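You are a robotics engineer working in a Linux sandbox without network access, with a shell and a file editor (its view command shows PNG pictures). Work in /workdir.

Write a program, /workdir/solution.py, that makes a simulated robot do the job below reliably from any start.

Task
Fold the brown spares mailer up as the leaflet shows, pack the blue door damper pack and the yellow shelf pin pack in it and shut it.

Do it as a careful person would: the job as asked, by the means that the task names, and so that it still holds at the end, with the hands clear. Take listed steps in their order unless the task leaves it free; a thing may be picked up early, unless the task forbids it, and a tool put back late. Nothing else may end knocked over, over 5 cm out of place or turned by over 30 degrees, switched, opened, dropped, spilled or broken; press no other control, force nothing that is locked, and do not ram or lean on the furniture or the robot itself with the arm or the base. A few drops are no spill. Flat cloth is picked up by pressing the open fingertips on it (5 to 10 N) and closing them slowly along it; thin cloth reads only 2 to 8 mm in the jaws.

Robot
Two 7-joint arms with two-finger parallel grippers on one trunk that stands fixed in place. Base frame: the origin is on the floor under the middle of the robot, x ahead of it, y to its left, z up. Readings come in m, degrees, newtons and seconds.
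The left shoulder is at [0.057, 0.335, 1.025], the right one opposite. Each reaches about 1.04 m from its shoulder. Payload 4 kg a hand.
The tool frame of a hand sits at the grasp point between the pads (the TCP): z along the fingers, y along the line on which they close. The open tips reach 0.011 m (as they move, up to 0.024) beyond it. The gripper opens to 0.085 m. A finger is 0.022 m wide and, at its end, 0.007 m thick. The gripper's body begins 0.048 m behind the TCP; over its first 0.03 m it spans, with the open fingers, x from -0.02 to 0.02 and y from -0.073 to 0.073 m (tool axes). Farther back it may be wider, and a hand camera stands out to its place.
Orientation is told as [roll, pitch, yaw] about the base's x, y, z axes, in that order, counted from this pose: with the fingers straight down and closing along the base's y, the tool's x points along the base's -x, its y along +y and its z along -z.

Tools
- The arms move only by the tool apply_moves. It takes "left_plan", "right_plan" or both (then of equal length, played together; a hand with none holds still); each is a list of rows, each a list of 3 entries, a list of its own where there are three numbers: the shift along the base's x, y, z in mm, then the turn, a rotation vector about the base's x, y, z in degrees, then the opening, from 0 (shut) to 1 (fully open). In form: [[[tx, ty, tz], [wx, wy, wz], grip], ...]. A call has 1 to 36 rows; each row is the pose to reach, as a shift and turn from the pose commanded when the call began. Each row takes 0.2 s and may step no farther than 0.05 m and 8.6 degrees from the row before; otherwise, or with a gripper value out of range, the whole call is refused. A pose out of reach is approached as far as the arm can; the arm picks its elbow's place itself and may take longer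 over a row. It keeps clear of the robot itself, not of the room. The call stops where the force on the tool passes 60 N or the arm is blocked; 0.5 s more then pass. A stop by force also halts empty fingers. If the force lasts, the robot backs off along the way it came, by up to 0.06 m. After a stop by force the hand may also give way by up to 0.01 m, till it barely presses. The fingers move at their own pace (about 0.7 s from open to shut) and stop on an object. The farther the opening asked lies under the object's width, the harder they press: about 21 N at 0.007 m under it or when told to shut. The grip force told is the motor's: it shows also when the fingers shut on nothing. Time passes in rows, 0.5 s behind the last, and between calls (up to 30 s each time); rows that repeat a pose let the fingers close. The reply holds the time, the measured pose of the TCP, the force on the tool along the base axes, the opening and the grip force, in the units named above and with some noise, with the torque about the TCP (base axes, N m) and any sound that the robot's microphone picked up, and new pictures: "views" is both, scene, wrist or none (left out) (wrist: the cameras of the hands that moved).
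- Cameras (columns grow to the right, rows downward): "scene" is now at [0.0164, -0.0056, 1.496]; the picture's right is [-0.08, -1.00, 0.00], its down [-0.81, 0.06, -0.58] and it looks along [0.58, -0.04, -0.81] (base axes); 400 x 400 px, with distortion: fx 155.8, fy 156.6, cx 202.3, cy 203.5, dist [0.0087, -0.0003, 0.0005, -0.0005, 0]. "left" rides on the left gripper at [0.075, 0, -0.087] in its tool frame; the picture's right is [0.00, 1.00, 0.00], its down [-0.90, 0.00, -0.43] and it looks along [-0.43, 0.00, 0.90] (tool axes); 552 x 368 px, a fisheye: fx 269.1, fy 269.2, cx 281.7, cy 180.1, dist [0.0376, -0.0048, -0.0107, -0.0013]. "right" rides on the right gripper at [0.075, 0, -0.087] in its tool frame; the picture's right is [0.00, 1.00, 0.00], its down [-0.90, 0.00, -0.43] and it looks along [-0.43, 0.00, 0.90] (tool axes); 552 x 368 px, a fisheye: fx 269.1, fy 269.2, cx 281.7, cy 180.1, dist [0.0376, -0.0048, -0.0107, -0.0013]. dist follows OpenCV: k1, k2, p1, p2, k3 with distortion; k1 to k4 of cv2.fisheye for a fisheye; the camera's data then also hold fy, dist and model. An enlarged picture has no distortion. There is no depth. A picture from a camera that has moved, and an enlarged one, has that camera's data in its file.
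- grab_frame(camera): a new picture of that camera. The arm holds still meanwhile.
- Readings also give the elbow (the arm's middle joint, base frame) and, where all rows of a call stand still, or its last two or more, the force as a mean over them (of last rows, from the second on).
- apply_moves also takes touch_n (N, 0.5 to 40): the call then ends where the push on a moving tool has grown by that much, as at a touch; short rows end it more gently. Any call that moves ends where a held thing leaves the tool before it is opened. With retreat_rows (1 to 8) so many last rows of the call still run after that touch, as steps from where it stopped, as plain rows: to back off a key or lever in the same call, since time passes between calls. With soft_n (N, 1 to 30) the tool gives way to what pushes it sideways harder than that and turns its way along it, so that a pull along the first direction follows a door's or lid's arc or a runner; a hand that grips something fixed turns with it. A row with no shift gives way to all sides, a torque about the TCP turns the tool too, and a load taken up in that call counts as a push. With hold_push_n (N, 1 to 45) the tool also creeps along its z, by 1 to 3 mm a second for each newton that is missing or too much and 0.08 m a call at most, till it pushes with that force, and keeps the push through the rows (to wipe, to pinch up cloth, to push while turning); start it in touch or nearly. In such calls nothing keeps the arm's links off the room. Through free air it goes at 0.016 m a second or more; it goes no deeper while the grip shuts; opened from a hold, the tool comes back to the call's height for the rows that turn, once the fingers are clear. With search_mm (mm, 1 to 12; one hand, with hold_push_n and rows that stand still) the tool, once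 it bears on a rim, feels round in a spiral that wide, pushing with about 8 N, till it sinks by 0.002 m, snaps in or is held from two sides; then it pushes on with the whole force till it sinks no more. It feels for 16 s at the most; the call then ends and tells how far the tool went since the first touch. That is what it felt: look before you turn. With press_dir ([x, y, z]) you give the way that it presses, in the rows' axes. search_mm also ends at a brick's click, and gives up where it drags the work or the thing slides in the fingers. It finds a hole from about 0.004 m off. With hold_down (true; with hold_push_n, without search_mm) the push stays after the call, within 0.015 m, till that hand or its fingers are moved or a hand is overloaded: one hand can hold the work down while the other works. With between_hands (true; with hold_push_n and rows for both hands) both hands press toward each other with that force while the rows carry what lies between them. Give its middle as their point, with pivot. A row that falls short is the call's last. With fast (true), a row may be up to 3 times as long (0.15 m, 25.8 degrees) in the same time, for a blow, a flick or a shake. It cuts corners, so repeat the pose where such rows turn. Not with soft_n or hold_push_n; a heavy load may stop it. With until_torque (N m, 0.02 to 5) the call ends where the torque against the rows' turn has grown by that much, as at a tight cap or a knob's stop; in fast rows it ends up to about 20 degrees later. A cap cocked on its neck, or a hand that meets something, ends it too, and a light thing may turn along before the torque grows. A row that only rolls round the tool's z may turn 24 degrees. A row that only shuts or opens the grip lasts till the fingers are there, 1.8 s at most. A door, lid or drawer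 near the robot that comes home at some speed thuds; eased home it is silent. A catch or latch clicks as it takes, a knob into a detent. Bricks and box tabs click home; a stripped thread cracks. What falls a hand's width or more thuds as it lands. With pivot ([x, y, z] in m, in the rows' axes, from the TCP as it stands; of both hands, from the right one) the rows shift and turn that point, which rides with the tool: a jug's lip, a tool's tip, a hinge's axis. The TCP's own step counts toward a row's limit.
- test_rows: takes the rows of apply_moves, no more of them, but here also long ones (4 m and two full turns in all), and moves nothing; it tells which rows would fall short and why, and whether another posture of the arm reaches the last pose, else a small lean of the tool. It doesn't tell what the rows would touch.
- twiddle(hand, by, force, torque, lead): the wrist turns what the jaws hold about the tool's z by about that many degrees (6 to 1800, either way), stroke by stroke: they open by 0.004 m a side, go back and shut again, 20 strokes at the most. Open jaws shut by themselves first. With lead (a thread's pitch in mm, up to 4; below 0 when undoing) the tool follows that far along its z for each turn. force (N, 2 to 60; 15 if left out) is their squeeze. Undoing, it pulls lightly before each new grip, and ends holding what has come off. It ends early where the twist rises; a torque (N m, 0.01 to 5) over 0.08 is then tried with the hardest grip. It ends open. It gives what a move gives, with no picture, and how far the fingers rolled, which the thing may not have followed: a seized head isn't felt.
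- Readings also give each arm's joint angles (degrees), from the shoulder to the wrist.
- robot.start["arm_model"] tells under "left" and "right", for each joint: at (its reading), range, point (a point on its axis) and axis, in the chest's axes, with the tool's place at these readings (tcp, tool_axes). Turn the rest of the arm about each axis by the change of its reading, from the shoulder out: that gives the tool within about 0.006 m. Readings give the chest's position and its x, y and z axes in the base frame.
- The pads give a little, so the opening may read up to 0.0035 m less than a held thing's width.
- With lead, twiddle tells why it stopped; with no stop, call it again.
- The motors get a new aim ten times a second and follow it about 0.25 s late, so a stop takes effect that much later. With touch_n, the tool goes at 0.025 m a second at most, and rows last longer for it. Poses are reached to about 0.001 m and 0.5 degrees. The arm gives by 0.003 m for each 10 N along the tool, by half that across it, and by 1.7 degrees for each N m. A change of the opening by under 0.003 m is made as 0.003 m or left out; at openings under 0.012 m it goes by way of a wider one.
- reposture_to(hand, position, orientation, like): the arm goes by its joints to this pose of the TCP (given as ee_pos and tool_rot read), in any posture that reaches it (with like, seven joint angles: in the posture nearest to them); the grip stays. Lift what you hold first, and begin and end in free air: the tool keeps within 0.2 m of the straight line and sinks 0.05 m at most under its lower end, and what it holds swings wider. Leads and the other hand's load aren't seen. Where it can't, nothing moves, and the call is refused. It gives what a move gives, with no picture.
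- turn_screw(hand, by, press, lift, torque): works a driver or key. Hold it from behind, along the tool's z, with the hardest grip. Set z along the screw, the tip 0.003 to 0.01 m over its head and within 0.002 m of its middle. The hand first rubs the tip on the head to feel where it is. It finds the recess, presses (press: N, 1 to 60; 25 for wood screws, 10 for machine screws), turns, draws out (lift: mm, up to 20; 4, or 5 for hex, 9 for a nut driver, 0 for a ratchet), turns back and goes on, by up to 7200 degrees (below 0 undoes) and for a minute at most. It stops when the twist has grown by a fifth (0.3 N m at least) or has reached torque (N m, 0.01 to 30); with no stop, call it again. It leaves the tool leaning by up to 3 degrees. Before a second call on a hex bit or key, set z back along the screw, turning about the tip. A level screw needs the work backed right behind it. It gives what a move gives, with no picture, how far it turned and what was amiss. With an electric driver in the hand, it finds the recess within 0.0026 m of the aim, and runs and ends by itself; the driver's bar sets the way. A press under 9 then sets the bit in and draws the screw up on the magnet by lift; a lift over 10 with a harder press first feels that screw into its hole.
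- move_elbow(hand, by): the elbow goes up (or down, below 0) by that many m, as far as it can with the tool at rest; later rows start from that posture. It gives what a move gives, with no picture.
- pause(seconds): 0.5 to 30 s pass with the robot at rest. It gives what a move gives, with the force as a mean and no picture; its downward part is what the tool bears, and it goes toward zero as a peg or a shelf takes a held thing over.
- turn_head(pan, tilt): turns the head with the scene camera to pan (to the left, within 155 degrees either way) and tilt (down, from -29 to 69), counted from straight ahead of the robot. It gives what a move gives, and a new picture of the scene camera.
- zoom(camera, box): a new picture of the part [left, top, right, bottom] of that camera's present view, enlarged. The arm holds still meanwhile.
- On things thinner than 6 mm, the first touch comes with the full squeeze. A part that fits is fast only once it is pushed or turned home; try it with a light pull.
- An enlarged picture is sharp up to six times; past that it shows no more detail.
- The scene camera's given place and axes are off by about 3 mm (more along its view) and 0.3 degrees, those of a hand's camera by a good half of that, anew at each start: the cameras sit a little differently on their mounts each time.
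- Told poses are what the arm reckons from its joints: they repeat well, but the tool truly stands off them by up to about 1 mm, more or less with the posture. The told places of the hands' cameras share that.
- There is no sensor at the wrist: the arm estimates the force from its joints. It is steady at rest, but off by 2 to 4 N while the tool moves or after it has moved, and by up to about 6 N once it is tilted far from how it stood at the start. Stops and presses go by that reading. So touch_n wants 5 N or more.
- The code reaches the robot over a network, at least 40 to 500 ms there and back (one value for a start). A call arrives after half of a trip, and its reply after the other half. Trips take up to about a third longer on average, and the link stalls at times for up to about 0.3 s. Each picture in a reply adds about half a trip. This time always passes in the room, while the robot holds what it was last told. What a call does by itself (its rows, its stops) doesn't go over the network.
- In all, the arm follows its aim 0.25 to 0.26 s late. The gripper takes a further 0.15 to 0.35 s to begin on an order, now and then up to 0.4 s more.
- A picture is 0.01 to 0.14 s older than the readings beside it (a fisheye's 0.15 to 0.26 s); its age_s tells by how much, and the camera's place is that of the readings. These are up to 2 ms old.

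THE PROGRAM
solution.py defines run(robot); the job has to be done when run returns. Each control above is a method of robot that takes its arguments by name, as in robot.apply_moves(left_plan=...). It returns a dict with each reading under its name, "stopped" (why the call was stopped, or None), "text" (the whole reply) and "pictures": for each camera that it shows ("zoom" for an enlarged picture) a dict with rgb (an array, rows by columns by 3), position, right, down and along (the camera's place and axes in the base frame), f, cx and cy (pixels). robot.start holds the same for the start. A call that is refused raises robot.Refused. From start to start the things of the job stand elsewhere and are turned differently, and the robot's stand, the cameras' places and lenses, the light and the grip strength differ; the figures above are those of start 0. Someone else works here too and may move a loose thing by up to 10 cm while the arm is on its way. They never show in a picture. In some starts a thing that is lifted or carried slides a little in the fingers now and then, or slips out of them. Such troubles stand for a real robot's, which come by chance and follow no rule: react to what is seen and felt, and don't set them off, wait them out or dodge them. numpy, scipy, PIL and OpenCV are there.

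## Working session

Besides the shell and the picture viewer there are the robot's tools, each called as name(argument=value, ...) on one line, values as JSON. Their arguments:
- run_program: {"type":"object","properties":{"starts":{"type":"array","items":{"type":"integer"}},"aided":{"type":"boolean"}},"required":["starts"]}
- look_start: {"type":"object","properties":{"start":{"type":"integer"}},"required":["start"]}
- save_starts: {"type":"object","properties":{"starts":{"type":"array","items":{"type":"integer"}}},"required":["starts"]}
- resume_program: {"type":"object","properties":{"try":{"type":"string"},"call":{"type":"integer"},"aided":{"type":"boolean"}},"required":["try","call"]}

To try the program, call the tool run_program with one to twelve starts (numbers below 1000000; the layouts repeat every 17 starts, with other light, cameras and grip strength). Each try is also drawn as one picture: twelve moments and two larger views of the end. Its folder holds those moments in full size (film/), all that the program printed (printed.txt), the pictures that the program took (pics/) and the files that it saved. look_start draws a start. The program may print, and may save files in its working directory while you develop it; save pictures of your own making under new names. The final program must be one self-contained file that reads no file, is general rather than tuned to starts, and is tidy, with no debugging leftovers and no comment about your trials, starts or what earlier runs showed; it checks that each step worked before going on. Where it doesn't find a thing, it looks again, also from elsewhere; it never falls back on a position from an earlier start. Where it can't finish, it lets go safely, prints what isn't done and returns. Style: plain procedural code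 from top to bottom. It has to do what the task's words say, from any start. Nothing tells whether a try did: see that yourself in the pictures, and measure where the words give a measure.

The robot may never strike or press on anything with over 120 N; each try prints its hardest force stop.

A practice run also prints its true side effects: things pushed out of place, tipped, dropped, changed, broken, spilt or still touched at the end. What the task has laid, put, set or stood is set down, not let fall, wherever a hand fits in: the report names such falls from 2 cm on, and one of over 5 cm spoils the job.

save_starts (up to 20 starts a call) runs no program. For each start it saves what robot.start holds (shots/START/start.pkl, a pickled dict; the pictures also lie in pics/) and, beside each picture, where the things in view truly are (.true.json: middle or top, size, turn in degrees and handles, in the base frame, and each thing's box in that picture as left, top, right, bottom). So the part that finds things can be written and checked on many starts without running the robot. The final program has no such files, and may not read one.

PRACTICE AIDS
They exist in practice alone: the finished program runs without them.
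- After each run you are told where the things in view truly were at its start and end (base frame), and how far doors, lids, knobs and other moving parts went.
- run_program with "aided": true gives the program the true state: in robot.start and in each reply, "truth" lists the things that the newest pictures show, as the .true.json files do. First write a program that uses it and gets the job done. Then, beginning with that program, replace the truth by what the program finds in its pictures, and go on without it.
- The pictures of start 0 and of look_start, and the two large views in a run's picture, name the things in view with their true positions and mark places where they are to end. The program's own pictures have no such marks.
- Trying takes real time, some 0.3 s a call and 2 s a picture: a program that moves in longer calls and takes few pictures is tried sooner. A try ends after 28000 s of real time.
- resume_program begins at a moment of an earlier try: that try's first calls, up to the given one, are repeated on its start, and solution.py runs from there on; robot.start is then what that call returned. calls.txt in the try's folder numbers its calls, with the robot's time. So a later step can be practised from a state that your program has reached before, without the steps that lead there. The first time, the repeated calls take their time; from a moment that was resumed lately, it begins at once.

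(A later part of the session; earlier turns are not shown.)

```bash
cd /workdir && cat model.py vision.py
```

```text
def mirrored(points):
    return points + [(-x, y) for x, y in reversed(points)]


def blank():
    """Each panel: its parent, a point on its crease, the way it lies from that crease, and its outline in the flat blank."""
    panels = {
        "floor": (None, None, None, mirrored([(93.2, -56.4), (93.2, 56.4)])),
        "front": ("floor", (0, -56.4), (0, -1), mirrored([(90, -56.4), (90, -115.5), (11, -115.5), (8, -107.7), (0.1, -104.5)])),
        "back": ("floor", (0, 56.4), (0, 1), mirrored([(90, 56.4), (90, 115.6)])),
        "lid": ("back", (0, 115.6), (0, 1), mirrored([(82.3, 115.6), (82.3, 225.1)])),
        "tuck": ("lid", (0, 225.1), (0, 1), mirrored([(77.2, 225.1), (77.2, 256), (75.5, 264.4), (70.8, 271.6), (63.6, 276.3), (55.2, 278)])),
    }
    for s in (1, -1):
        def sided(points):
            return [(s * x, y) for x, y in points]
        for wall, t in (("front", -1), ("back", 1)):
            panels[wall + " ear", s] = (wall, (s * 90, 0), (s, 0), sided([(90, t * 59.7), (142.2, t * 59.7), (142.2, t * 97.5), (118, t * 113), (90, t * 113)]))
        panels["outer", s] = ("floor", (s * 93.2, 0), (s, 0), sided([(93.2, -57.8), (152.3, -57.8), (152.3, 57.8), (93.2, 57.8)]))
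        panels["top", s] = (("outer", s), (s * 152.3, 0), (s, 0), sided([(152.3, -53.7), (159.1, -53.7), (159.1, 53.7), (152.3, 53.7)]))
        panels["inner", s] = (("top", s), (s * 159.1, 0), (s, 0), sided([(159.1, -53.7), (215.5, -50.8), (215.5, 50.8), (159.1, 53.7)]))
        panels["wing", s] = ("lid", (s * 82.3, 0), (s, 0), sided([(82.3, 117), (95, 121), (106.5, 129), (119.5, 144.8), (131.6, 164), (131.6, 201), (82.3, 219)]))
    return panels


PANELS = blank()
SLOTS = [[(s * 84.3, t * 17.8), (s * 89, t * 17.8), (s * 89, t * 41.5), (s * 84.3, t * 41.5)] for s in (1, -1) for t in (1, -1)]


def kind(crease):
    return crease if isinstance(crease, str) else crease[0]


def folded(bends):
    """Where each panel of the flat blank comes to lie, as a turn and a shift, with the creases bent by these angles."""
    places = {}
    for name, (parent, point, way, _) in PANELS.items():
        if parent is None:
            places[name] = np.eye(3), np.zeros(3)
            continue
        turn = cv2.Rodrigues(np.array([way[1], -way[0], 0]) * np.radians(bends.get(name, 0)))[0]
        point = np.array([*point, 1.5])
        above, shift = places[parent]
        places[name] = above @ turn, above @ (point - turn @ point) + shift
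    return places


def shape(bends):
    """The corners of each panel's middle plane in the mailer's frame."""
    return {name: np.array([(x, y, 1.5) for x, y in PANELS[name][3]]) @ turn.T + shift for name, (turn, shift) in folded(bends).items()}


def rim_points(outlines, faces):
    """Points every few mm along these outlines, on these faces of the card, each with the step to the next."""
    rows = []
    for corners in map(np.array, outlines):
        for a, b in zip(corners, np.roll(corners, -1, 0)):
            count = max(round(np.linalg.norm(b - a) / 5), 1)
            rows += [[(*(a + (b - a) * (i + 0.5) / count), z), (*((b - a) / count), 0)] for i in range(count) for z in faces]
    return np.array(rows)


def on_creases(name):
    """For each crease of this panel, which of its rim points lie on it."""
    points = RIMS[name][:, 0, :2]
    marks = {}
    for other, (parent, point, way, _) in PANELS.items():
        if parent is not None and name in (other, parent):
            u, v = np.int32(points + np.multiply(way, 2) + 300.5).T
            marks[other] = (np.abs((points - point) @ way) < 0.1) & (AREAS[other][v, u] > 0)
    return marks


AREAS = {name: cv2.fillPoly(np.zeros((600, 600), np.uint8), [np.int32((np.array(panel[3]) + 300) * 8)], 1, shift=3)
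         for name, panel in PANELS.items()}
RIMS = {name: rim_points([panel[3]], (0, 3)) for name, panel in PANELS.items()}
RIMS["floor"] = np.vstack([RIMS["floor"], rim_points(SLOTS, (3,))])
CREASES = {name: on_creases(name) for name in PANELS}


def as_view(shot, offset=np.zeros(3)):
    axes = np.array([shot["right"], shot["down"], shot["along"]])
    return dict(rgb=shot["rgb"], axes=axes, place=np.array(shot["position"]) * 1000 + offset @ axes, f=shot["f"],
                centre=np.array([shot["cx"], shot["cy"]]), clear=np.ones(shot["rgb"].shape[:2], np.uint8), edges={})


def project(view, points):
    local = (points - view["place"]) @ view["axes"].T
    return local[..., :2] / np.maximum(local[..., 2:], 1) * view["f"] + view["centre"]


def hide_fingers(view, p, gap):
    place, axes = tool_of(p)
    tip = tip_length(gap / 85)
    for s in (1, -1):
        for part in (((-1, -1), (8, -1), (15, 10), (15, 50), (-1, 50)), ((0, 36), (18, 36), (50, 64), (50, 75), (-gap / 2, 75), (-gap / 2, 62))):
            corners = np.array([(x, s * (gap / 2 + y), tip - back) for x in (-12, 12) for y, back in part])
            cv2.fillConvexPoly(view["clear"], cv2.convexHull(np.int32(project(view, place + corners @ axes.T))), 0)


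def edge_maps(view, scale):
    """For twelve directions, how far an edge stands out from its surroundings at each pixel of the picture, so much shrunk."""
    if scale not in view["edges"]:
        def shrunk(image):
            return cv2.resize(np.float32(image), None, fx=1 / scale, fy=1 / scale, interpolation=cv2.INTER_AREA)

        colours = np.log(shrunk(view["rgb"]) + 12) @ np.float32([[0.33, 2], [0.34, 0], [0.33, -2]])
        x, y = np.meshgrid(np.arange(-6, 7), np.arange(-6, 7))
        maps = []
        for a in np.radians(np.arange(0, 180, 15)):
            along, across = x * np.cos(a) + y * np.sin(a), y * np.cos(a) - x * np.sin(a)
            kernel = across * np.exp(-across ** 2 / 1.6 - along ** 2 / 12)
            maps.append(np.linalg.norm(cv2.filter2D(colours, -1, kernel / np.abs(kernel).sum()), axis=2))
        around = cv2.GaussianBlur(np.mean(maps, axis=0), (0, 0), 3)
        maps = np.clip((maps - around) / (around + 0.012), -0.5, 2) * (shrunk(view["clear"]) > 0.99)
        maps[:, [0, -1]] = maps[:, :, [0, -1]] = 0
        view["edges"][scale] = maps
    return view["edges"][scale]


def visible_rims(view, spot, bends):
    """The rim points and steps of the mailer that the camera can see, in the base's axes, from the middle of its floor."""
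    turn = cv2.Rodrigues(np.radians([0, 0, spot[3]]))[0]
    eye = (view["place"] - spot[:3]) @ turn
    places = folded(bends)
    rims = []
    for name, (axes, shift) in places.items():
        share = np.ones(len(RIMS[name]))
        for crease, marks in CREASES[name].items():
            share[marks] = np.clip(abs(bends.get(crease, 0)) / 80 - 0.3, 0, 0.5)
        rims.append(np.dstack([RIMS[name][:, 0] @ axes.T + shift, RIMS[name][:, 1] @ axes.T * share[:, None]]).transpose(0, 2, 1)[share > 0])
    rims = np.vstack(rims)
    seen = np.ones(len(rims), bool)
    for name, (axes, shift) in places.items():
        points, source = (rims[:, 0] - shift) @ axes - [0, 0, 1.5], (eye - shift) @ axes - [0, 0, 1.5]
        behind = np.flatnonzero(points[:, 2] * source[2] < -0.01)
        share = points[behind, 2:] / (points[behind, 2:] - source[2])
        u, v = np.clip(points[behind, :2] * (1 - share) + source[:2] * share + 300.5, 0, 599).astype(int).T
        seen[behind[AREAS[name][v, u] > 0]] = False
    return rims[seen] @ turn.T


def support(view, scale, rims, middles):
    """How well the picture bears out these rims, laid at each of these middles."""
    maps = edge_maps(view, scale)
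    middle = np.mean(middles, axis=0)
    steps = project(view, middle + rims[:, 0] + rims[:, 1]) - project(view, middle + rims[:, 0])
    lengths = np.minimum(np.linalg.norm(steps, axis=1) * np.linalg.norm(middle - view["place"]) / view["f"], np.linalg.norm(rims[:, 1], axis=1))
    direction = np.round(np.degrees(np.arctan2(steps[:, 1], steps[:, 0])) / 15).astype(int) % 12
    x, y, z = (np.add.outer(a, b) for a, b in zip(np.float32(view["axes"] @ (middles - view["place"]).T), np.float32(view["axes"] @ rims[:, 0].T)))
    rows, columns = maps.shape[1:]
    z = np.maximum(z, 1)
    u = np.clip((x / z * view["f"] + view["centre"][0] + 0.5) / scale - 0.5, 0, columns - 1)
    v = np.clip((y / z * view["f"] + view["centre"][1] + 0.5) / scale - 0.5, 0, rows - 1) + direction * rows
    return cv2.remap(maps.reshape(-1, columns), np.float32(u), np.float32(v), cv2.INTER_LINEAR) @ lengths


def best_spots(view, scale, spot, bends, span, step, turns, heights=(0,)):
    """Tries the mailer on a grid round spot (x, y, bench height, yaw); gives each turn's best support and place, best first."""
    ticks = np.arange(-span, span + 0.01, step)
    shifts = np.stack(np.meshgrid(ticks, ticks, heights), axis=-1).reshape(-1, 3)
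    shifts[:, :2] += shifts[:, 2:] * (view["place"] - spot[:3])[:2] / (view["place"][2] - spot[2])
    found = []
    for turn in turns:
        stride = 1 if len(shifts) < 500 else 3 if len(shifts) < 5000 else 7
        scores = stride * support(view, scale, visible_rims(view, spot + [0, 0, 0, turn], bends)[::stride], spot[:3] + shifts)
        found.append((scores.max(), spot + [*shifts[scores.argmax()], turn]))
    return sorted(found, key=lambda f: -f[0])


def settled(view, spot, bends, scales, rising=False):
    """The best support and place near spot, found on ever finer pictures."""
    for scale in scales:
        step = 0.5 * scale * np.linalg.norm(spot[:3] - view["place"]) / view["f"]
        rise = np.arange(-2, 3) * 1.5 * step if rising else (0,)
        for _ in range(5):
            before = spot
            score, spot = best_spots(view, scale, spot, bends, 4 * step, step, np.arange(-2, 3) * 0.4 * step, rise)[0]
            if np.allclose(before, spot):
                break
    return score, spot


def coverage(view, spot, bends):
    """The edge strength along all visible rims, each pixel taken once, less what a true rim must at least show."""
    maps = edge_maps(view, 1)
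    rims = visible_rims(view, spot, bends)
    ends = np.stack([project(view, spot[:3] + rims[:, 0] + s * rims[:, 1]) for s in (-0.5, 0.5)], axis=1)
    steps = ends[:, 1] - ends[:, 0]
    direction = np.round(np.degrees(np.arctan2(steps[:, 1], steps[:, 0])) / 15).astype(int) % 12
    canvas = np.zeros(maps.shape[1:], np.uint8)
    for d in np.unique(direction):
        cv2.polylines(canvas, np.int32(ends[direction == d] * 16), False, int(d) + 1, shift=4)
    canvas = cv2.dilate(canvas, np.ones((3, 3))) * view["clear"]
    v, u = np.nonzero(canvas)
    return (maps[canvas[v, u] - 1, v, u] - 0.35).sum()


def best_bend(view, spot, bends, names, angles):
    """The angle of these creases that the picture bears out best; of near equals, the nearest to the one expected."""
    def merit(angle):
        return coverage(view, spot, {**bends, **dict.fromkeys(names, angle)}) - 0.2 * abs(angle - bends.get(names[0], 0))
    return dict.fromkeys(names, float(max(angles, key=merit)))


def loose(bends):
    """The bent creases that no rolled side wall holds."""
    rolled = [s for s in (1, -1) if bends.get(("inner", s), 0) > 80]
    held = [(name, s) for s in rolled for name in ("front ear", "back ear", "outer", "top", "inner")] + ["front", "back"] * len(rolled)
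    return [name for name in bends if name not in held]


def fitted(view, spot, bends, doubtful, rising):
    """Support, place and bends of the mailer in a picture: it may have been shifted, and the doubtful creases may stand anyhow."""
    bends = dict(bends)
    starts = [spot] + [s for _, s in best_spots(view, 4, spot, bends, 130, 5, range(-45, 46, 3))[:4]]
    spot = max((settled(view, s, bends, (3, 2, 1), rising) for s in starts), key=lambda f: f[0])[1]
    for stride, scanned in ((2, ()), (1, ()), (2, doubtful), (1, ())):
        for names in scanned:
            bends.update(best_bend(view, spot, bends, names, [bends.get(names[0], 0), *np.arange(*CREASE_LIMITS[kind(names[0])][:2], 2)]))
        for name in loose(bends):
            bends.update(best_bend(view, spot, bends, [name], bends[name] + stride * np.arange(-4, 5)))
        score, spot = settled(view, spot, bends, (1,), rising)
    return score, spot, bends


def on_plane(view, pixels, height):
    rays = np.column_stack([(pixels - view["centre"]) / view["f"], np.ones(len(pixels))]) @ view["axes"]
    return view["place"] + rays * (height - view["place"][2]) / np.minimum(rays[:, 2:], -1e-3)


def quality(view, score, spot, bends):
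    """The support for each mm of rim: about 0.7 and more for a true fit."""
    return score / np.linalg.norm(visible_rims(view, spot, bends)[:, 1], axis=1).sum()


def searched(view, bends, heights):
    """The best support and place for the mailer anywhere before the robot."""
    middle = np.array([600.0, 0, np.mean(heights), 0])
    found = best_spots(view, 3, middle, bends, 350, 9, range(0, 360, 5), np.subtract(heights, middle[2]))
    return max((settled(view, spot, bends, (3, 2, 1), len(heights) > 1) for _, spot in found[:10]), key=lambda f: f[0])


def right_edge(view, spot):
    """The y of the bench's right edge: the strongest change of colour along a line that runs straight ahead, clear of the blank."""
    ys = np.arange(spot[1] + 30, spot[1] - 450, -2.0)
    x, y = np.meshgrid(spot[0] + np.arange(-200, 500, 4.0), ys)
    pixels = np.float32(project(view, np.dstack([x, y, np.full_like(x, spot[2])])))
    colours = np.log(np.float32(cv2.remap(view["rgb"], pixels, None, cv2.INTER_LINEAR, borderMode=cv2.BORDER_REPLICATE)) + 12)
    hues = colours - 0.85 * colours.mean(axis=2, keepdims=True)
    card = cv2.dilate(np.max(list(AREAS.values()), axis=0), np.ones((25, 25)))
    u, v = np.clip(turned([x - spot[0], y - spot[1]], -spot[3]) + 300, 0, 599).astype(int)
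    hues[card[v, u] > 0] = np.nan
    steps = np.linalg.norm(np.nanmedian(hues[6:] - hues[:-6], axis=1), axis=1)
    near = slice(max(steps.argmax() - 5, 0), steps.argmax() + 6)
    return np.average(ys[3:-3][near], weights=steps[near] ** 2) if steps.max() > 0.04 else None


def pack_corners(pack, base):
    """The eight corners of a pack (x, y, yaw, width) that lies flat or on its long side at this height."""
    size = np.array([PACK[0], pack[3], PACK[1] + PACK[2] - pack[3]])
    return np.array([turned(size * (x, y, z), pack[2]) + [*pack[:2], base] for x in (-0.5, 0.5) for y in (-0.5, 0.5) for z in (0, 1)])


def blobs(view, colour):
    """The pixels of each patch of this colour, once alone and once with the white that adjoins it."""
    logs = np.log(cv2.GaussianBlur(np.float32(view["rgb"]), (0, 0), 0.6) + 12)
    logs -= np.median(logs.reshape(-1, 3), axis=0)
    tinted = logs[..., 2] - logs[..., 0] > 0.65 if colour == "blue" else logs[..., 1] - logs[..., 2] > 0.36
    for mask in (tinted, tinted | (logs[..., 2] > 0.6)):
        labels = cv2.connectedComponents(cv2.dilate(np.uint8(mask), np.ones((3, 3))))[1]
        for label in np.flatnonzero(np.bincount(labels[tinted], minlength=1) > 25):
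            yield np.argwhere((labels == label) & mask)[:, ::-1]


def seen_pack(view, colour, base):
    """Fits a pack's outline to each blob of its colour on the bench; gives the best one's misfit in mm and its place."""
    ways = np.array([turned([1, 0], a) for a in range(0, 360, 15)]).T
    best = np.inf, None
    for pixels in blobs(view, colour):
        middle = on_plane(view, (pixels.min(axis=0) + pixels.max(axis=0))[None] / 2, base + 10)[0]
        pixel = (middle - view["place"]) @ view["axes"][2] / view["f"]
        if not (500 < len(pixels) * pixel ** 2 < 8000 and middle[0] < 1100 and -30 < middle[1] - S["edge"] < 520):
            continue
        extent = (pixels @ ways).max(axis=0) + 0.5
        for across, yaw in product(PACK[1:], (30, 90, 150)):
            fit = least_squares(lambda p: ((project(view, pack_corners([*p, across], base)) @ ways).max(axis=0) - extent) * pixel,
                                [*middle[:2], yaw], loss="soft_l1", max_nfev=30)
            misfit = np.abs(fit.fun).mean() + (across < PACK[1])
            if misfit < best[0]:
                best = misfit, np.array([*fit.x, across])
    return best
```

```bash
cd /workdir && sed -n 1,420p main.py
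```

```text
def frame(turn=0, side=1):
    """Gives a maker of poses in the mailer's frame, turned by turn and, for side=-1, mirrored end for end."""
    x, y, yaw = S["box"] + [0, 0, turn]

    def at(hand, tip, camera, grip, lean=(0, 0)):
        spin = YAWS[hand] + wrapped(yaw + (camera if side > 0 else 180 - camera) - 180 - YAWS[hand])
        return pose(turned(np.multiply(tip, [side, 1, 1]), yaw) + [x, y, S["table"]], spin, grip,
                    turned(np.multiply(lean, [side, 1]), yaw))
    return at


def corner(point, lean, across):
    """Where the middle of the fingertips is when a point so far across from it, in the lean's plane, is at point."""
    return np.array(point, float) - across * np.array([np.cos(np.radians(lean)), 0, -np.sin(np.radians(lean))])


def under_panel(crease, angle, radius, y):
    a = np.radians(angle)
    return [crease + radius * np.cos(a) + 1.5 * np.sin(a), y, 1.5 + radius * np.sin(a) - 1.5 * np.cos(a)]


def raised(p, height):
    return np.array([*p[:2], max(p[2], S["table"] + height), *p[3:]])


def drawn_back(p, distance):
    return np.array([*(p[:3] - distance * tool_of(p)[1][:, 2]), *p[3:]])


def within(place, shoulder, reach):
    way = place - shoulder[:2]
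    return shoulder[:2] + way * min(1, reach / np.linalg.norm(way))


def parked(like=None):
    like = S["aim"]["left"] if like is None else like
    y = S["edge"] + 360
    return pose([LEFT_SHOULDER[0] + np.sqrt(max(410 ** 2 - (y - LEFT_SHOULDER[1]) ** 2, 300 ** 2)), y, S["table"] + 200], like[5], like[6])


def hand_view():
    S["aim"] = {hand: measured(hand) for hand in HANDS}
    camera = S["robot"].start["pictures"]["right"]
    half = 0.52 * camera["f"]
    shot = call("zoom", camera="right", box=[round(camera["cx"] - half), 0, round(camera["cx"] + half), round(2 * half)])
    view = as_view(shot["pictures"]["zoom"], S["offset"])
    hide_fingers(view, S["aim"]["right"], width("right"))
    return view


def head_view(target, angle):
    """Turns the head to the target and enlarges what lies within this angle of it."""
    way = target - np.array(S["robot"].start["pictures"]["scene"]["position"]) * 1000
    tilt = np.clip(heading([np.hypot(*way[:2]), -way[2]]), 0, 68)
    camera = call("turn_head", pan=float(heading(way)), tilt=float(tilt))["pictures"]["scene"]
    half = camera["f"] * np.tan(np.radians(angle))
    middle = project(as_view(camera), target)
    return as_view(call("zoom", camera="scene", box=np.round([*(middle - half), *(middle + half)]).astype(int).tolist())["pictures"]["zoom"])


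def clear_view():
    """Takes the right hand out of the head's sight of the bench."""
    right = S["aim"]["right"]
    move(right=[raised(right, HIGH), pose([400, S["edge"] - 230, S["table"] + HIGH + 60], right[5], 0)])


def unwind():
    """Takes a right arm whose wrist or shoulder has flipped over back to its usual posture, beside the bench."""
    place = np.array([450, S["edge"] - 150, S["table"] + HIGH + 100]) / 1000
    call("reposture_to", hand="right", position=place.tolist(), orientation=[0, 0, YAWS["right"]], like=[0, 30, -10, 85, 5, 75, 0])
    S["aim"]["right"][5] = YAWS["right"]
    S["aim"]["right"] = measured("right")


def sighted(yaw, doubtful=(), rising=False):
    """Holds the right hand's camera over the mailer; gives the fit's quality, the mailer's place, its bends and the picture."""
    left, right = S["aim"]["left"], S["aim"]["right"]
    above = pose([*within(S["box"][:2] + turned([0, -20], S["box"][2]), SHOULDER, 645), S["table"] + HIGH], np.clip(yaw, -315, 25), 0)
    move(left=[raised(left, 110), raised(parked(), left[2] - S["table"]), parked()], right=[raised(right, HIGH), above], careful=True)
    joints = S["reply"]["right_joint angles"]
    if joints[5] < 0 or joints[1] < -20:
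        unwind()
        move(right=[above], careful=True)
    view = hand_view()
    score, spot, bends = fitted(view, np.insert(S["box"], 2, S["table"]), S["bends"], doubtful, rising)
    return quality(view, score, spot, bends), spot, bends, view


def look(doubtful=()):
    """Measures where the mailer lies and how it is folded; looks again, from elsewhere, until the picture bears that out."""
    for swing in (0, 0, 30, -30, 0):
        standing = S["bends"].get("back", 0) > 45
        yaw = YAWS["right"] + wrapped(S["box"][2] - 270 - YAWS["right"]) if standing else S["aim"]["right"][5]
        fit, spot, bends, S["view"] = sighted(yaw + swing, doubtful)
        place = np.delete(spot, 2)
        centred = np.all(np.abs(place - S["box"]) < [45, 45, 25])
        if fit > 0.3:
            S["box"] = place
        else:
            clear_view()
            view = head_view(np.array([*S["box"][:2], S["table"]]), 25)
            S["box"] = np.delete(searched(view, S["bends"], [S["table"]])[1], 2)
        if fit > 0.45 and centred:
            S["bends"] = bends
            return
        if fit <= 0.45 and standing and ["lid"] not in doubtful:
            doubtful = [["lid"], *doubtful]
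    raise Unfinished("the mailer is not seen clearly")


def scan_for_packs(colours):
    """Finds these packs roughly with the head's camera."""
    for x, y, angle in ((800, 240, 19), (650, 240, 30), (850, 120, 16), (850, 360, 16)):
        view = head_view(np.array([x, S["edge"] + y, S["table"]]), angle)
        found = {colour: seen_pack(view, colour, S["table"]) for colour in colours}
        S["packs"].update({colour: pack for colour, (misfit, pack) in found.items() if misfit < 6.5})
        colours = [colour for colour, (misfit, _) in found.items() if misfit >= 6.5]
        if not colours:
            return
    raise Unfinished(f"the {colours[0]} pack is not found")


def calibrate():
    """Feels the bench's height and finds how the hand's camera sits, from two opposite views of the flat blank."""
    for _ in range(4):
        spots = []
        for yaw in (0, -180):
            fit, spot, _, view = sighted(yaw, rising=True)
            if fit > 0.45:
                spots.append(spot)
                S.update(box=np.delete(spot, 2), table=spot[2])
        if len(spots) == 2 and np.linalg.norm((spots[1] - spots[0])[:3]) < 14:
            break
    else:
        raise Unfinished("the blank is not seen clearly")
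    middle = np.mean(spots, axis=0)
    move(right=[pose([*middle[:2], middle[2] + 20], -180, 0)])
    if move(right=[pose([*middle[:2], middle[2] - 14], -180, 0)], step=3, careful=True, touch_n=6):
        raise Unfinished("the bench is not felt under the blank")
    S["table"] = S["aim"]["right"][2] - 3
    S["offset"] = view["axes"] @ ([*middle[:2], S["table"]] - np.array([*spots[1][:2], middle[2]]))


def survey():
    """Lifts the hands out of the way and finds the blank, the bench's right edge and the packs."""
    paths = {}
    for hand, y, yaw in (("left", 350, 180), ("right", -350, -60)):
        top = shifted(hand, (0, 0, max(1170 - S["aim"][hand][2], 0)))
        paths[hand] = [top, pose([440, y, 1170], yaw, 0)]
    move(**paths, careful=True)
    for x, y in ((600, 30), (600, -200), (600, 250), (450, 0)):
        view = head_view(np.array([x, y, 750]), 31)
        score, spot = searched(view, {}, range(650, 851, 50))
        if quality(view, score, spot, {}) > 0.6 and right_edge(view, spot) is not None:
            break
    else:
        raise Unfinished("the blank is not found")
    S.update(box=np.delete(spot, 2), table=spot[2], edge=right_edge(view, spot))
    scan_for_packs(["blue", "yellow"])
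    S["ahead"] = np.clip(min(pack_corners(pack, 0)[:, 0].min() for pack in S["packs"].values()) - 235, 425, 545)
    move(left=[raised(parked(), 1170 - S["table"]), parked()])
    calibrate()
    S["edge"] = right_edge(view, np.array([*spot[:2], S["table"], spot[3]])) or S["edge"]
    look()


def footprint():
    """The corners of all panels, seen from above in the mailer's frame."""
    return np.vstack([corners[:, :2] for corners in shape(S["bends"]).values()])


def leaflet_gap(place):
    """How far the left upper arm passes from the leaflet's near top corner while the fingers stand upright at this place."""
    way = place - LEFT_SHOULDER[:2]
    reach = np.linalg.norm(way)
    rise = np.arccos(min((UPPER_ARM ** 2 + reach ** 2 - FOREARM ** 2) / (2 * UPPER_ARM * reach), 1))
    return np.linalg.norm(np.cross([330, S["edge"] + 608, S["table"] + 398] - LEFT_SHOULDER, turned([np.cos(rise), 0, np.sin(rise)], heading(way))))


def slide(goal):
    """Presses two fingertips on the flat blank and takes it a stroke toward goal, turning it clear of the robot and the packs."""
    box = S["box"].copy()
    yaw = wrapped(box[2] - goal[2])
    yaw -= np.clip(yaw, -44, 44)
    reach = [turned(point, goal[2] + yaw)[0] for point in footprint()]
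    x = max(goal[0] - max(max(reach) - 225, 0), NEAREST - min(reach))
    goal = np.array([x, goal[1] + min(abs(yaw) * 3, 110), goal[2] + yaw])
    change = np.array([*(goal[:2] - box[:2]), wrapped(goal[2] - box[2])]) * 1.25
    change /= max(1, abs(change[2]) / 55, np.hypot(*change[:2]) / 110)

    def place(spot, t):
        return box[:2] + change[:2] * t + turned(spot, box[2] + change[2] * t)

    def merit(pair):
        left, right = (np.array([place(spot, t) for t in (0, 0.5, 1)]) for spot in pair)
        both = np.vstack([left, right])
        outside = max(S["edge"] + 25 - both[:, 1].min(), S["ahead"] - 150 - both[:, 0].min(),
                      np.linalg.norm(right - SHOULDER[:2], axis=1).max() - 730,
                      np.linalg.norm(left - LEFT_SHOULDER[:2], axis=1).max() - 690, both[:, 1].max() - S["edge"] - 350,
                      4 * (125 - min(map(leaflet_gap, left))), 0)
        apart = np.linalg.norm(np.subtract(*pair))
        return min((left - right)[:, 1].min(), 160) + min(apart, 260) - 5 * outside - 5 * max(200 - apart, 0)

    pair = max(permutations(SPOTS, 2), key=merit)

    def left(t, z):
        return pose([*place(pair[0], t), S["table"] + z], 180, 0)

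    def right(t, z):
        return pose([*place(pair[1], t), S["table"] + z + 3], -180, 0, (0, -20))

    move(left=[parked(left(0, 0)), left(0, 90), left(0, 14)], right=[right(0, 160), right(0, 90), right(0, 14)])
    move(left=[left(0, -2)], right=[right(0, -2)], step=5)
    parts = (0.25, 0.5, 0.75, 1)
    move(left=[left(t, -2) for t in parts], right=[right(t, -2) for t in parts], step=15)
    move(left=[left(1, 30)], right=[right(1, 30)], step=16)
    S["box"] = box + 0.7 * change


def raise_wall(wall):
    """Lifts the overhanging front or back wall from below and presses it far over, so that it stays upright."""
    at = frame(-90 if wall == "front" else 90)

    def finger(x, z, lean=30):
        return at("right", corner([x, -20, z], lean, -11), 0, 1, (lean, 0))

    def push(angle, radius=48, lean=30):
        return finger(*under_panel(56.4, angle, radius, 0)[::2], lean)

    def on_floor(z, x=-15):
        return at("left", corner([x, -20, z], -15, -11), 180, 1, (-15, 0))

    def on_flap(z):
        return at("left", [0, -158, z + 3.8], -90, 1, (0, -20))

    if wall == "front":
        move(left=[parked(on_floor(0)), on_floor(80), on_floor(12)],
             right=[finger(150, 200), finger(150, 80), finger(135, -18)])
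        move(left=[on_floor(-11)], right=[finger(105, -18)], step=6)
        move(right=[push(a) for a in (*range(0, 106, 15), 85, 65, 45, 30)], step=25)
        move(left=[on_floor(20), on_floor(60, -40), at("left", [-60, -120, 60], -90, 1, (0, -20)), on_flap(40), on_flap(12)])
        move(left=[on_flap(-13)], step=12)
        way = [push(a, 50) for a in range(45, 101, 15)]
    else:
        move(left=[parked(on_flap(0)), at("left", [-150, -100, 170], -90, 1), on_flap(100), on_flap(12)],
             right=[finger(200, 200), finger(310, 60), finger(305, -28)])
        move(left=[on_flap(-13)], right=[finger(264, -28)], step=12)
        way = [push(a, 207) for a in range(0, 101, 10)] + [push(98, 150), push(96, 90), push(96, 50)]
    move(right=way + [push(110, 50), push(122, 52, 20), push(132, 52, 10)], step=25)
    move(right=[push(a, 55, 5) for a in range(140, 171, 10)], step=6)
    for angle in range(175, 191, 5):
        move(right=[push(angle, 55, 5)], step=6)
        if force("right")[2] > 40:
            break
    call("pause", seconds=6)
    move(right=[push(150, 52, 10), push(130, 50, 15), push(110, 50), push(90, 50), push(70, 50), finger(130, 50)])
    move(left=[on_flap(20), on_flap(110)], right=[finger(150, 100, 20), finger(190, HIGH, 0)])
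    S["bends"].update({wall: 97, (wall + " ear", 1): -45, (wall + " ear", -1): -45})
    if wall == "back":
        S["bends"].update(front=84, lid=-4)


def carry(goal):
    """Pinches the front wall and slides the mailer to goal."""
    box = S["box"].copy()
    turn = wrapped(goal[2] - box[2])
    lid_flat = S["bends"].get("back", 0) < 45
    turns = [turn] if abs(turn) < 150 else [turn % 360] if lid_flat else [turn, turn - 360 * np.sign(turn)]
    yaw, turn = min(((box[2] % 180 - k, t) for t in turns for k in (0, 180, 360)),
                    key=lambda o: max(abs(o[0] + 150), abs(o[0] + o[1] + 150)))
    count = int(abs(turn) / 16) + 1
    way = [box + np.array([*(goal[:2] - box[:2]), turn]) * t / count for t in range(1, count + 1)]
    for b in way:
        b[0] = max(b[0], NEAREST - min(turned(point, b[2])[0] for point in footprint()))

    def grasp(b, z, grip):
        return pose([*(b[:2] + turned([0, -56.4], b[2])), S["table"] + z], yaw + b[2] - box[2], grip)

    move(right=[grasp(box, HIGH, 0.55), grasp(box, 24, 0.55)])
    move(right=[grasp(box, 24, 0)], rest=4)
    if not 0.8 < width("right") < 7:
        raise Trouble("the right hand missed the front wall")
    move(right=[grasp(b, 25, 0) for b in way], step=25, careful=True)
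    hand = S["aim"]["right"]
    reached = box[2] + hand[5] - yaw
    S["box"] = np.array([*(hand[:2] + turned([0, 56.4], reached)), wrapped(reached)])
    S["bends"]["front"] = 90
    move(right=[grasp([*S["box"][:2], reached], 24, 0.55)], rest=3)


def is_folded(crease):
    low, high = CREASE_LIMITS[kind(crease)][2:]
    return low <= S["bends"].get(crease, 0) <= high


def clamping(side, z, grip):
    return frame(0, side)("left", [-46 - 0.14 * z, -56.4, z], 180, grip, (-8, 0))


def clamp(side):
    """The left hand grips the front wall and presses the mailer on the bench; the right one goes to its end."""
    at = frame(0, side)
    move(left=[parked(clamping(side, 0, 0.4)), at("left", [-170, -70, 170], 180, 0.4), clamping(side, 110, 0.4), clamping(side, 14, 0.4)],
         right=[at("right", [200, -60, HIGH], -90, 0), at("right", [200, -60, 120], -90, 0, (20, 0))])
    move(left=[clamping(side, 8, 0.1), clamping(side, 8, 0)], rest=3)
    if not 0.8 < width("left") < 7:
        raise Trouble("the left hand missed the front wall")
    move(left=[clamping(side, -6, 0)], step=5)


def unclamp(side):
    move(left=[clamping(side, 6, 0)], step=6)
    move(left=[clamping(side, 10, 0.4)], rest=3)
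    move(left=[clamping(side, 110, 0.4), frame(0, side)("left", [-170, -70, 170], 180, 0.4)])


def fold_ears(side):
    """Strokes both ears of one end far into the mailer, so that they spring back to square."""
    at = frame(0, side)
    clamp(side)
    for end, wall, swing, deepest in ((1, "back", -22, 39), (-1, "front", 0, 36.5)):
        def finger(x, y, z=21, share=1):
            return at("right", [x, end * y, z], swing * share - 90, 0, turned([53, 0], swing * share))

        if is_folded((wall + " ear", side)):
            continue
        move(right=[finger(190, 115, 40, 0), finger(124, 115, 13, 0)])
        move(right=[finger(125, 85, 13, 0), finger(130, 68, 13, 0), finger(127, 52, 13, 0), finger(114, 37, 16, 0.5)]
             + [finger(*p) for p in ((97, 26), (86, 18), (75, 18), (64, 27), (60, deepest))], step=12, rest=2)
        move(right=[finger(64, 25), finger(77, 17), finger(112, 20), finger(190, 30, 40)], step=20)
        S["bends"][wall + " ear", side] = 90
    unclamp(side)
    S["bends"].update(front=90, back=83)


def press_home(side):
    """Leans the hand along the side wall that it pinches and presses the tabs into their slots with the palm."""
    x = side * turned(measured("right")[:2] - S["box"][:2], -S["box"][2])[0]

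    def astride(y, z, gap, lean=42):
        return frame(0, side)("right", [x, y, z], -90, gap / 85, (0, -lean))

    move(right=[astride(-25, 12, 14, 0)], rest=2)
    move(right=[astride(-5, 18, 14, 14), astride(30, 24, 14)], step=10, turn=5)
    move(right=[astride(30, 24, 0)], rest=3)
    for z in range(6, -16, -3):
        move(right=[astride(30, z, 0)], step=2, rest=1)
        if force("right")[2] > 45:
            break
    move(right=[astride(30, 16, 0)], step=5)
    move(right=[astride(30, 18, 30)], rest=3)
    move(right=[astride(-5, 35, 30, 14), astride(-25, 60, 30, 0), astride(-40, 130, 30, 0)], step=25)


def roll_side(side):
    """Lifts one side wall and rolls its inner wall down over the ears; tells whether the jaws closed on all three layers."""
    at = frame(0, side)

    def jaws(x, z, gap, lean):
        return at("right", corner([x, -25, z], lean, -gap / 2), -90, gap / 85, (lean, 0))

    def lift(angle):
        return at("right", corner(under_panel(93.2, angle, 105, -25), 45, -34.5), -90, 55 / 85, (45, 0))

    def finger(x, y):
        return at("right", [x, y, 132], -90, 0, (53, 0))

    clamp(side)
    if S["bends"].get(("outer", -side), 0) < 45:
        move(right=[finger(190, 115), finger(120, 115)])
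        move(right=[finger(120, 57)], step=12)
        move(right=[finger(120, 85), finger(200, 60)])
    move(right=[jaws(260, 60, 55, 45), jaws(255, -42, 55, 45), jaws(205, -42, 55, 45)])
    move(right=[lift(a) for a in range(0, 91, 15)], step=22)
    for k in ((70, 98, 55, 45), (56, 80, 53, 37), (50, 62, 50, 23), (55, 42, 42, 14), (60, 28, 36, 6),
              (64, 17, 32, 0), (70, 10, 26, 0), (79, 9, 16, 0), (90, 9, 0, 0)):
        move(right=[jaws(*k)], step=10, turn=5, rest=1)
    for x in (94, 98, 102):
        if width("right") < 13:
            break
        move(right=[jaws(x, 9, 0, 0)], step=4, rest=2)
    pinched = width("right") < 13
    if pinched:
        press_home(side)
    else:
        move(right=[jaws(75, 12, 30, 0)], rest=2)
        move(right=[jaws(75, 80, 30, 0)])
    unclamp(side)
    S["bends"].update(dict.fromkeys(["front", "back"] + [(name, side) for name in ("front ear", "back ear", "outer", "top", "inner")], 90))
    return pinched


def fold_wing(side):
    """The left hand holds the lid while the right one strokes a wing far over, so that it springs back to square."""
    at = frame(0, side)

    def hold(z, grip):
        return at("left", [5 - 0.18 * (z - 150), 56.4, z], 180, grip, (-10, 0))

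    def finger(x, y):
        return at("right", [x, y, 128], -90, 0, (65, 0))

    aside = at("left", [-190, -40, 270], 180, 0.5)
    move(left=[parked(aside), aside, hold(270, 0.5), hold(156, 0.5)],
         right=[at("right", [200, -40, HIGH], -90, 0), finger(200, -20), finger(190, 95), finger(119, 95)])
    move(left=[hold(152, 0)], rest=4)
    if not 0.8 < width("left") < 7:
        raise Trouble("the left hand missed the lid")
    move(left=[hold(146, 0)], step=5)
    move(right=[finger(*p) for p in ((119, 72), (117, 52), (106, 37), (90, 26), (78, 18), (67, 18), (56, 27), (52, 39))],
         step=12, rest=2)
    move(right=[finger(56, 25), finger(69, 10), finger(90, -15), finger(190, -30)], step=20)
    move(left=[hold(156, 0.5)], rest=3)
    move(left=[hold(270, 0.5), aside])
    S["bends"]["wing", side] = 91


def steadying(z):
```

```bash
cd /workdir && sed -n 420,720p main.py
```

```text
def steadying(z):
    return frame()("left", [-97 - 0.3 * (z - 60), -22, z], 180, 0, (-17, 0))


def steady(right):
    """The left fingertips press on the near side wall while the right hand goes its way."""
    aside = frame()("left", [-140, 90, 200], 180, 0)
    move(left=[parked(aside), aside, steadying(130), steadying(70)], right=[right])
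    move(left=[steadying(46)], step=6)


def unsteady():
    move(left=[steadying(130), frame()("left", [-140, 90, 200], 180, 0)])


def fold_tuck():
    """Pinches the tuck flap and bends it square; it springs half way back and so will bear on the front wall."""
    at = frame()

    def pinch(angle, radius, grip, back=0):
        a = np.radians(angle)
        return at("right", [40, 58 + back - radius * np.sin(a), 170 + radius * np.cos(a)], 0, grip, (0, -angle))

    steady(at("right", [70, 0, HIGH], 0, 0.5))
    move(right=[pinch(0, 80, 0.5), pinch(0, 14, 0.5)])
    move(right=[pinch(0, 14, 0)], rest=4)
    if not 0.8 < width("right") < 7:
        raise Trouble("the right hand missed the tuck flap")
    move(right=[pinch(a, 14, 0, a / 6) for a in range(10, 91, 10)], turn=6, rest=3)
    move(right=[pinch(a, 14, 0, (a - 50) / 3) for a in (70, 50)], turn=6)
    move(right=[pinch(50, 14, 0.4)], rest=3)
    move(right=[pinch(50, 80, 0.4)])
    unsteady()
    S["bends"]["tuck"] = 50


def stretch(p):
    """How far the right wrist is from its shoulder in this pose."""
    place, axes = tool_of(p)
    return np.linalg.norm(place - HAND * axes[:, 2] - SHOULDER)


def room(points, radii, colour):
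    """The least gap between these balls and the mailer, the leaflet's shelf, its far leg or the other pack."""
    blocks = [(S["box"], (0, 0, 30), (95, 58, 30)), (S["box"], (0, 32, 135), (85, 30, 75)),
              ((0, S["edge"], 0), (700, 548, 125), (700, 100, 30)), ((0, S["edge"], 0), (980, 556, 50), (100, 100, 50))]
    blocks += [(pack, (0, 0, 0), PACK * [0.5, 0.5, 1]) for other, pack in S["packs"].items() if other != colour]
    gaps = []
    for place, middle, half in blocks:
        local = (points - [*place[:2], S["table"]]) @ cv2.Rodrigues(np.radians([0, 0, place[2]]))[0] - middle
        gaps.append((np.linalg.norm(np.maximum(np.abs(local) - half, 0), axis=1) - radii).min())
    return min(gaps)


def hand_room(p, colour):
    place, axes = tool_of(p)
    half = p[6] * 42.5
    balls = np.array([(0, s * (half + y), z, r) for s in (1, -1) for y, z, r in ((5, 10, 11), (12, -32, 22))]
                     + [(0, 0, -75, 42), (0, 0, -130, 48), (0, 0, -190, 48), (72, 0, -85, 30), (-40, 0, -85, 25)])
    return room(place + balls[:, :3] @ axes.T, balls[:, 3], colour)


def rake(place, z, way):
    """The right hand as a two-pronged rake. Far out it leans toward its shoulder, which lets it turn less toward its way."""
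    away = heading(place - SHOULDER[:2])
    lean = np.clip(0.36 * (np.linalg.norm(place - SHOULDER[:2]) - 675), 0, 54)
    slant = np.sin(np.radians(lean))
    limit = np.degrees(np.arcsin(0.18 / max(slant, 0.18)))
    swing = np.clip(wrapped(2 * (heading(way) - away)) / 2, -limit, limit)
    z += slant * (11 + 16 * abs(np.sin(np.radians(swing))))
    return pose([*place, S["table"] + z], away + swing - 180, 0.3, turned([-lean, 0], away))


def grasping(colour, z, gap):
    """Of the two poses that take the pack across its width, leaning along its length, the better one, and what it lacks in reach and room."""
    pack = S["packs"][colour]

    def along(way, z, gap):
        return pose([*pack[:2], S["table"] + z], YAWS["right"] + wrapped(way - 180 - YAWS["right"]), (pack[3] + gap) / 85, turned([18, 0], way))

    def lack(way):
        return max(stretch(along(way, 7, 22)) - STRETCH, 5 - min(hand_room(along(way, z, 22), colour) for z in (7, 70)))

    way = min((pack[2], pack[2] + 180), key=lack)
    return along(way, z, gap), lack(way)


def look_for(colour):
    """Points the right hand at the place where this pack was last seen and measures it; failing that, the head looks."""
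    for trial in range(4):
        way = S["packs"][colour][:2] - SHOULDER[:2]
        away, distance = heading(way), np.linalg.norm(way)
        lean = heading([HIGH, max(distance - 680, 0)])
        place = SHOULDER[:2] + turned([min(distance - 20, 640), 0], away)
        move(right=[raised(S["aim"]["right"], HIGH - 20), pose([*place, S["table"] + HIGH - 20], away - 180 + 25 * (trial == 2), 0.8, turned([-lean, 0], away))])
        view = hand_view()
        found = {name: seen_pack(view, name, S["table"]) for name in S["packs"]}
        before = S["packs"][colour]
        S["packs"].update({name: pack for name, (misfit, pack) in found.items() if misfit < 2.6})
        if found[colour][0] >= 2.6:
            clear_view()
            scan_for_packs([colour])
        elif np.linalg.norm(S["packs"][colour][:2] - before[:2]) < 90:
            return
    raise Unfinished(f"the {colour} pack is not seen clearly")


def best_stroke(colour):
    """The straight rake stroke that brings this pack nearest to the free place beside the mailer: its poses, and where the pack ends."""
    pack = S["packs"][colour]
    over = PACK[1] + PACK[2] - pack[3] + 11

    def stroke(direction, length):
        way = turned([1, 0], direction)
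        skew = abs(wrapped(2 * (direction - rake(pack[:2], 4, way)[5])) / 2)
        depth = np.abs(turned(way, -pack[2])) @ [PACK[0], pack[3]] / 2
        behind = pack[:2] - way * (depth + 27 + 10 * np.sin(np.radians(2 * skew)) + skew / 15)
        poses = [rake(pack[:2], over, way), rake(behind, over, way)]
        poses += [rake(place, 4, way) for place in np.linspace(behind, pack[:2] + way * (length - 45), 8)]
        end = pack[:2] + way * length
        middles = np.column_stack([np.linspace(pack[:2], end, 8)[2:], np.full(6, S["table"] + 8)])
        cost = (np.linalg.norm(end - S["box"][:2] - (180, -110)) + 20 * max(max(map(stretch, poses[1:3])) - 722, 0)
                + 25 * max(8 - min(hand_room(p, colour) for p in poses), 0) + 4 * max(-room(middles, 55, colour), 0)
                + 10 * max(S["edge"] + 70 - end[1], end[1] - S["edge"] - 420, 0) + max(skew - 15, 0) * length / 40)
        return cost, poses, end

    return min((stroke(*choice) for choice in product(range(0, 360, 10), (50, 90, 130, 170, 210, 250, 290, 340))), key=lambda s: s[0])[1:]


def draw_near(colour):
    """Rakes a pack that cannot be taken where it lies one stroke nearer."""
    poses, end = best_stroke(colour)
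    move(right=[drawn_back(poses[0], 70), *poses[:2]], step=30)
    if move(right=[poses[2]], step=5, careful=True, touch_n=10):
        move(right=poses[3:], step=20)
        S["packs"][colour][:2] = end
        move(right=[shifted("right", (poses[-2] - poses[-1])[:3] * 8 / max(np.linalg.norm((poses[-2] - poses[-1])[:3]), 8))])
    move(right=[shifted("right", (0, 0, 25)), drawn_back(shifted("right", (0, 0, 25)), 70)])


def put_in(colour, x):
    """Takes the pack and sets it down in the mailer; the first one is pushed on toward the near end."""
    at = frame()
    across = S["packs"][colour][3]

    def inside(x, z, gap=-9):
        return at("right", [x, 4 - 0.15 * (z - 10), z], -90, (across + gap) / 85, (0, -18))

    def holding():
        return abs(width("right") - across + 1) < 4.5

    approach = [grasping(colour, z, 22)[0] for z in (HIGH - 20, 180, 120, 70, 30)]
    move(right=[p for p in approach[:3] if stretch(p) < STRETCH] + approach[3:], step=35)
    if not move(right=[grasping(colour, 6, 22)[0]], step=5, careful=True, touch_n=10):
        raise Trouble("a finger came down on something")
    move(right=[grasping(colour, 6, -9)[0]], rest=4)
    way = [grasping(colour, 35, -9)[0]] + [at("right", p, -90, (across - 9) / 85, (0, -18)) for p in ((165, -90, 35), (165, -90, 82), (60, -35, 82))]
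    if holding() and move(right=way + [inside(x, 82)], step=30, turn=7, careful=True):
        move(right=[inside(x, 8.5)], step=5, careful=True, touch_n=9)
    if not holding():
        raise Trouble(f"the {colour} pack is not in the fingers")
    if S["aim"]["right"][2] > S["table"] + 32:
        move(right=[raised(S["aim"]["right"], 82)] + way[::-1], step=30, turn=7, careful=True)
        move(right=[grasping(colour, 6, -9)[0]], step=5, careful=True, touch_n=9)
        raise Trouble(f"the {colour} pack met the mailer's rim and is put back")
    move(right=[shifted("right", grip=(across + 8) / 85)], rest=3)
    move(right=[inside(x, 52, 8)], step=15)
    if x < 0:
        move(right=[inside(0, 52, -across), inside(28, 52, -across)], rest=1)
        move(right=[inside(28, 10, -across), inside(-17, 10, -across), inside(-5, 12, -across)], step=10, careful=True)
    move(right=[inside(0, 70, 0), at("right", [0, -50, 110], -90, 0.55, (0, -18)), at("right", [0, -60, HIGH], -90, 0.55)])


def is_packed(colour):
    """Whether the last look shows this pack lying within the mailer's walls."""
    misfit, pack = min((seen_pack(S["view"], colour, S["table"] + z) for z in (3, 3 + PACK[2])), key=lambda found: found[0])
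    if misfit < 4:
        S["packs"][colour] = pack
    return misfit < 4 and np.all(np.abs(turned(pack[:2] - S["box"][:2], -S["box"][2])) < [75, 35])


def shut_lid():
    """With the jaws astride its crease, steers the tuck flap in behind the front wall, then presses the lid home."""
    at = frame()

    def astride(lid, tuck, lean, radius=30):
        a, t = np.radians(lid), np.radians(lid + tuck)
        reach = (109.5 * np.array([-np.sin(a), np.cos(a)]) + radius * np.array([-np.sin(t), np.cos(t)])
                 + 1.5 * np.array([np.cos(t), np.sin(t)]))
        outward, across = np.array([np.cos(a), np.sin(a)]), turned([1, 0], lean)
        gap = (1.5 - reach @ outward) / (across @ outward)
        return at("right", [10, *([56.4, 60.6] + reach + across * gap / 2)], 0, gap / 85, (0, -lean))

    def on_lid(y, z, gap=85, lean=10):
        return at("right", [10, *([y, z] - turned([gap / 2, 0], lean))], 0, gap / 85, (0, -lean))

    stages = [k for k in ((0, 90, 0, 36), (10, 100, 0, 36), (20, 100, 0, 36), (30, 100, 3, 34), (40, 100, 6, 32), (50, 106, 10, 30), (56, 113, 12, 30))
              if k[0] > min(S["bends"]["lid"], 55) - 6]
    lid, tuck, lean, radius = stages[0]
    squeeze = [astride(lid, t, lean, radius) for t in np.linspace(S["bends"]["tuck"] - 5, tuck, 4)]
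    steady(at("right", [70, 0, HIGH], 0, 0.5))
    move(right=[raised(squeeze[0], 235), squeeze[0]], step=20)
    move(right=squeeze[1:] + [astride(*k) for k in stages[1:]], step=6, rest=2)
    move(right=[astride(62, 113, 15), astride(68, 113, 15), astride(73, 109, 15)], step=4, rest=1)
    move(right=[on_lid(0, 76, 60, 15), on_lid(-3, 72, 80), on_lid(-15, 70), on_lid(-30, 68), on_lid(-35, 62), on_lid(-35, 51)], step=4, rest=5)
    move(right=[on_lid(-35, 70), on_lid(-35, 150)], step=20)
    unsteady()
    S["bends"].update(lid=90, tuck=90)


def back_off():
    """Opens both hands a little, draws them back along their fingers and lifts them."""
    S["aim"] = {hand: measured(hand) for hand in HANDS}
    move(**{hand: [shifted(hand, grip=min(width(hand) / 85 + 0.15, 1))] for hand in HANDS}, rest=3, careful=True)
    move(**{hand: [drawn_back(S["aim"][hand], 70)] for hand in HANDS}, step=20, careful=True)
    paths = {}
    for hand, shoulder in zip(HANDS, (LEFT_SHOULDER, SHOULDER)):
        now = S["aim"][hand]
        paths[hand] = [pose([*within(now[:2], shoulder, 600), S["table"] + HIGH], *now[5:])]
    move(**paths, step=30, careful=True)


def attempt(motion, *arguments):
    try:
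        return motion(*arguments)
    except (Trouble, S["robot"].Refused) as trouble:
        print("Backing off:", trouble)
        back_off()


def bring(yaw, margin, span):
    """Moves the mailer until it stands turned by yaw, so far inside the bench's right edge and as far ahead in span as the packs allow."""
    goal = np.array([np.interp(S["ahead"], (445, 545), span), S["edge"] + margin, yaw])
    for _ in range(14):
        if np.all(np.abs([*(S["box"] - goal)[:2], wrapped(S["box"][2] - yaw)]) < [22, 12, 6]):
            return
        attempt(carry if is_folded("front") else slide, goal)
        look()
    raise Unfinished("the mailer does not follow the hands")


def fold(station, motion, arguments, creases):
    """Brings the mailer to its station and works on these creases until a look shows them folded."""
    for _ in range(3):
        bring(*station)
        failed = attempt(motion, *arguments) is False
        look(creases)
        if not failed and all(is_folded(crease) for group in creases for crease in group):
            return
    raise Unfinished("the card does not stay folded")


def pack_up(colour, x):
    for _ in range(9):
        bring(*PACKING)
        look_for(colour)
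        if grasping(colour, 6, 22)[1] > 0:
            attempt(draw_near, colour)
        else:
            attempt(put_in, colour, x)
        look()
        if is_packed(colour):
            return
    raise Unfinished(f"the {colour} pack does not get into the mailer")


def steps():
    """The job in the leaflet's order."""
    ends = {-1: "left", 1: "right"}
    yield "finding the things", survey, ()
    yield "the front wall", fold, ((0, 64, (475, 535)), raise_wall, ["front"], [["front"]])
    yield "the back wall", fold, ((180, 92, (480, 545)), raise_wall, ["back"], [["back"]])
    for s in (-1, 1):
        yield f"the {ends[s]} ears", fold, ((-90 * s, 150, (500, 500)), fold_ears, [s], [[("front ear", s)], [("back ear", s)]])
    for s in (1, -1):
        yield f"the {ends[s]} side wall", fold, ((-90 * s, 150, (500, 500)), roll_side, [s], [[("outer", s), ("top", s), ("inner", s)]])
    for s in (-1, 1):
        yield f"the {ends[s]} lid wing", fold, ((-90 * s, 150, (500, 500)), fold_wing, [s], [[("wing", s)]])
    yield "the tuck flap", fold, (PACKING, fold_tuck, [], [["tuck"]])
    yield "packing the blue pack", pack_up, ("blue", -18)
    yield "packing the yellow pack", pack_up, ("yellow", 19)
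    yield "shutting the lid", fold, (PACKING, shut_lid, [], [["lid"]])


def run(robot):
    begin(robot)
    todo = list(steps())
    try:
        while todo:
            _, step, arguments = todo[0]
            step(*arguments)
            todo.pop(0)
        print("The mailer is folded, packed and shut.")
    except (Unfinished, Trouble, robot.Refused) as reason:
        if "table" in S:
            back_off()
        print(f"Stopped: {reason}. Not done:", ", ".join(name for name, _, _ in todo))
```

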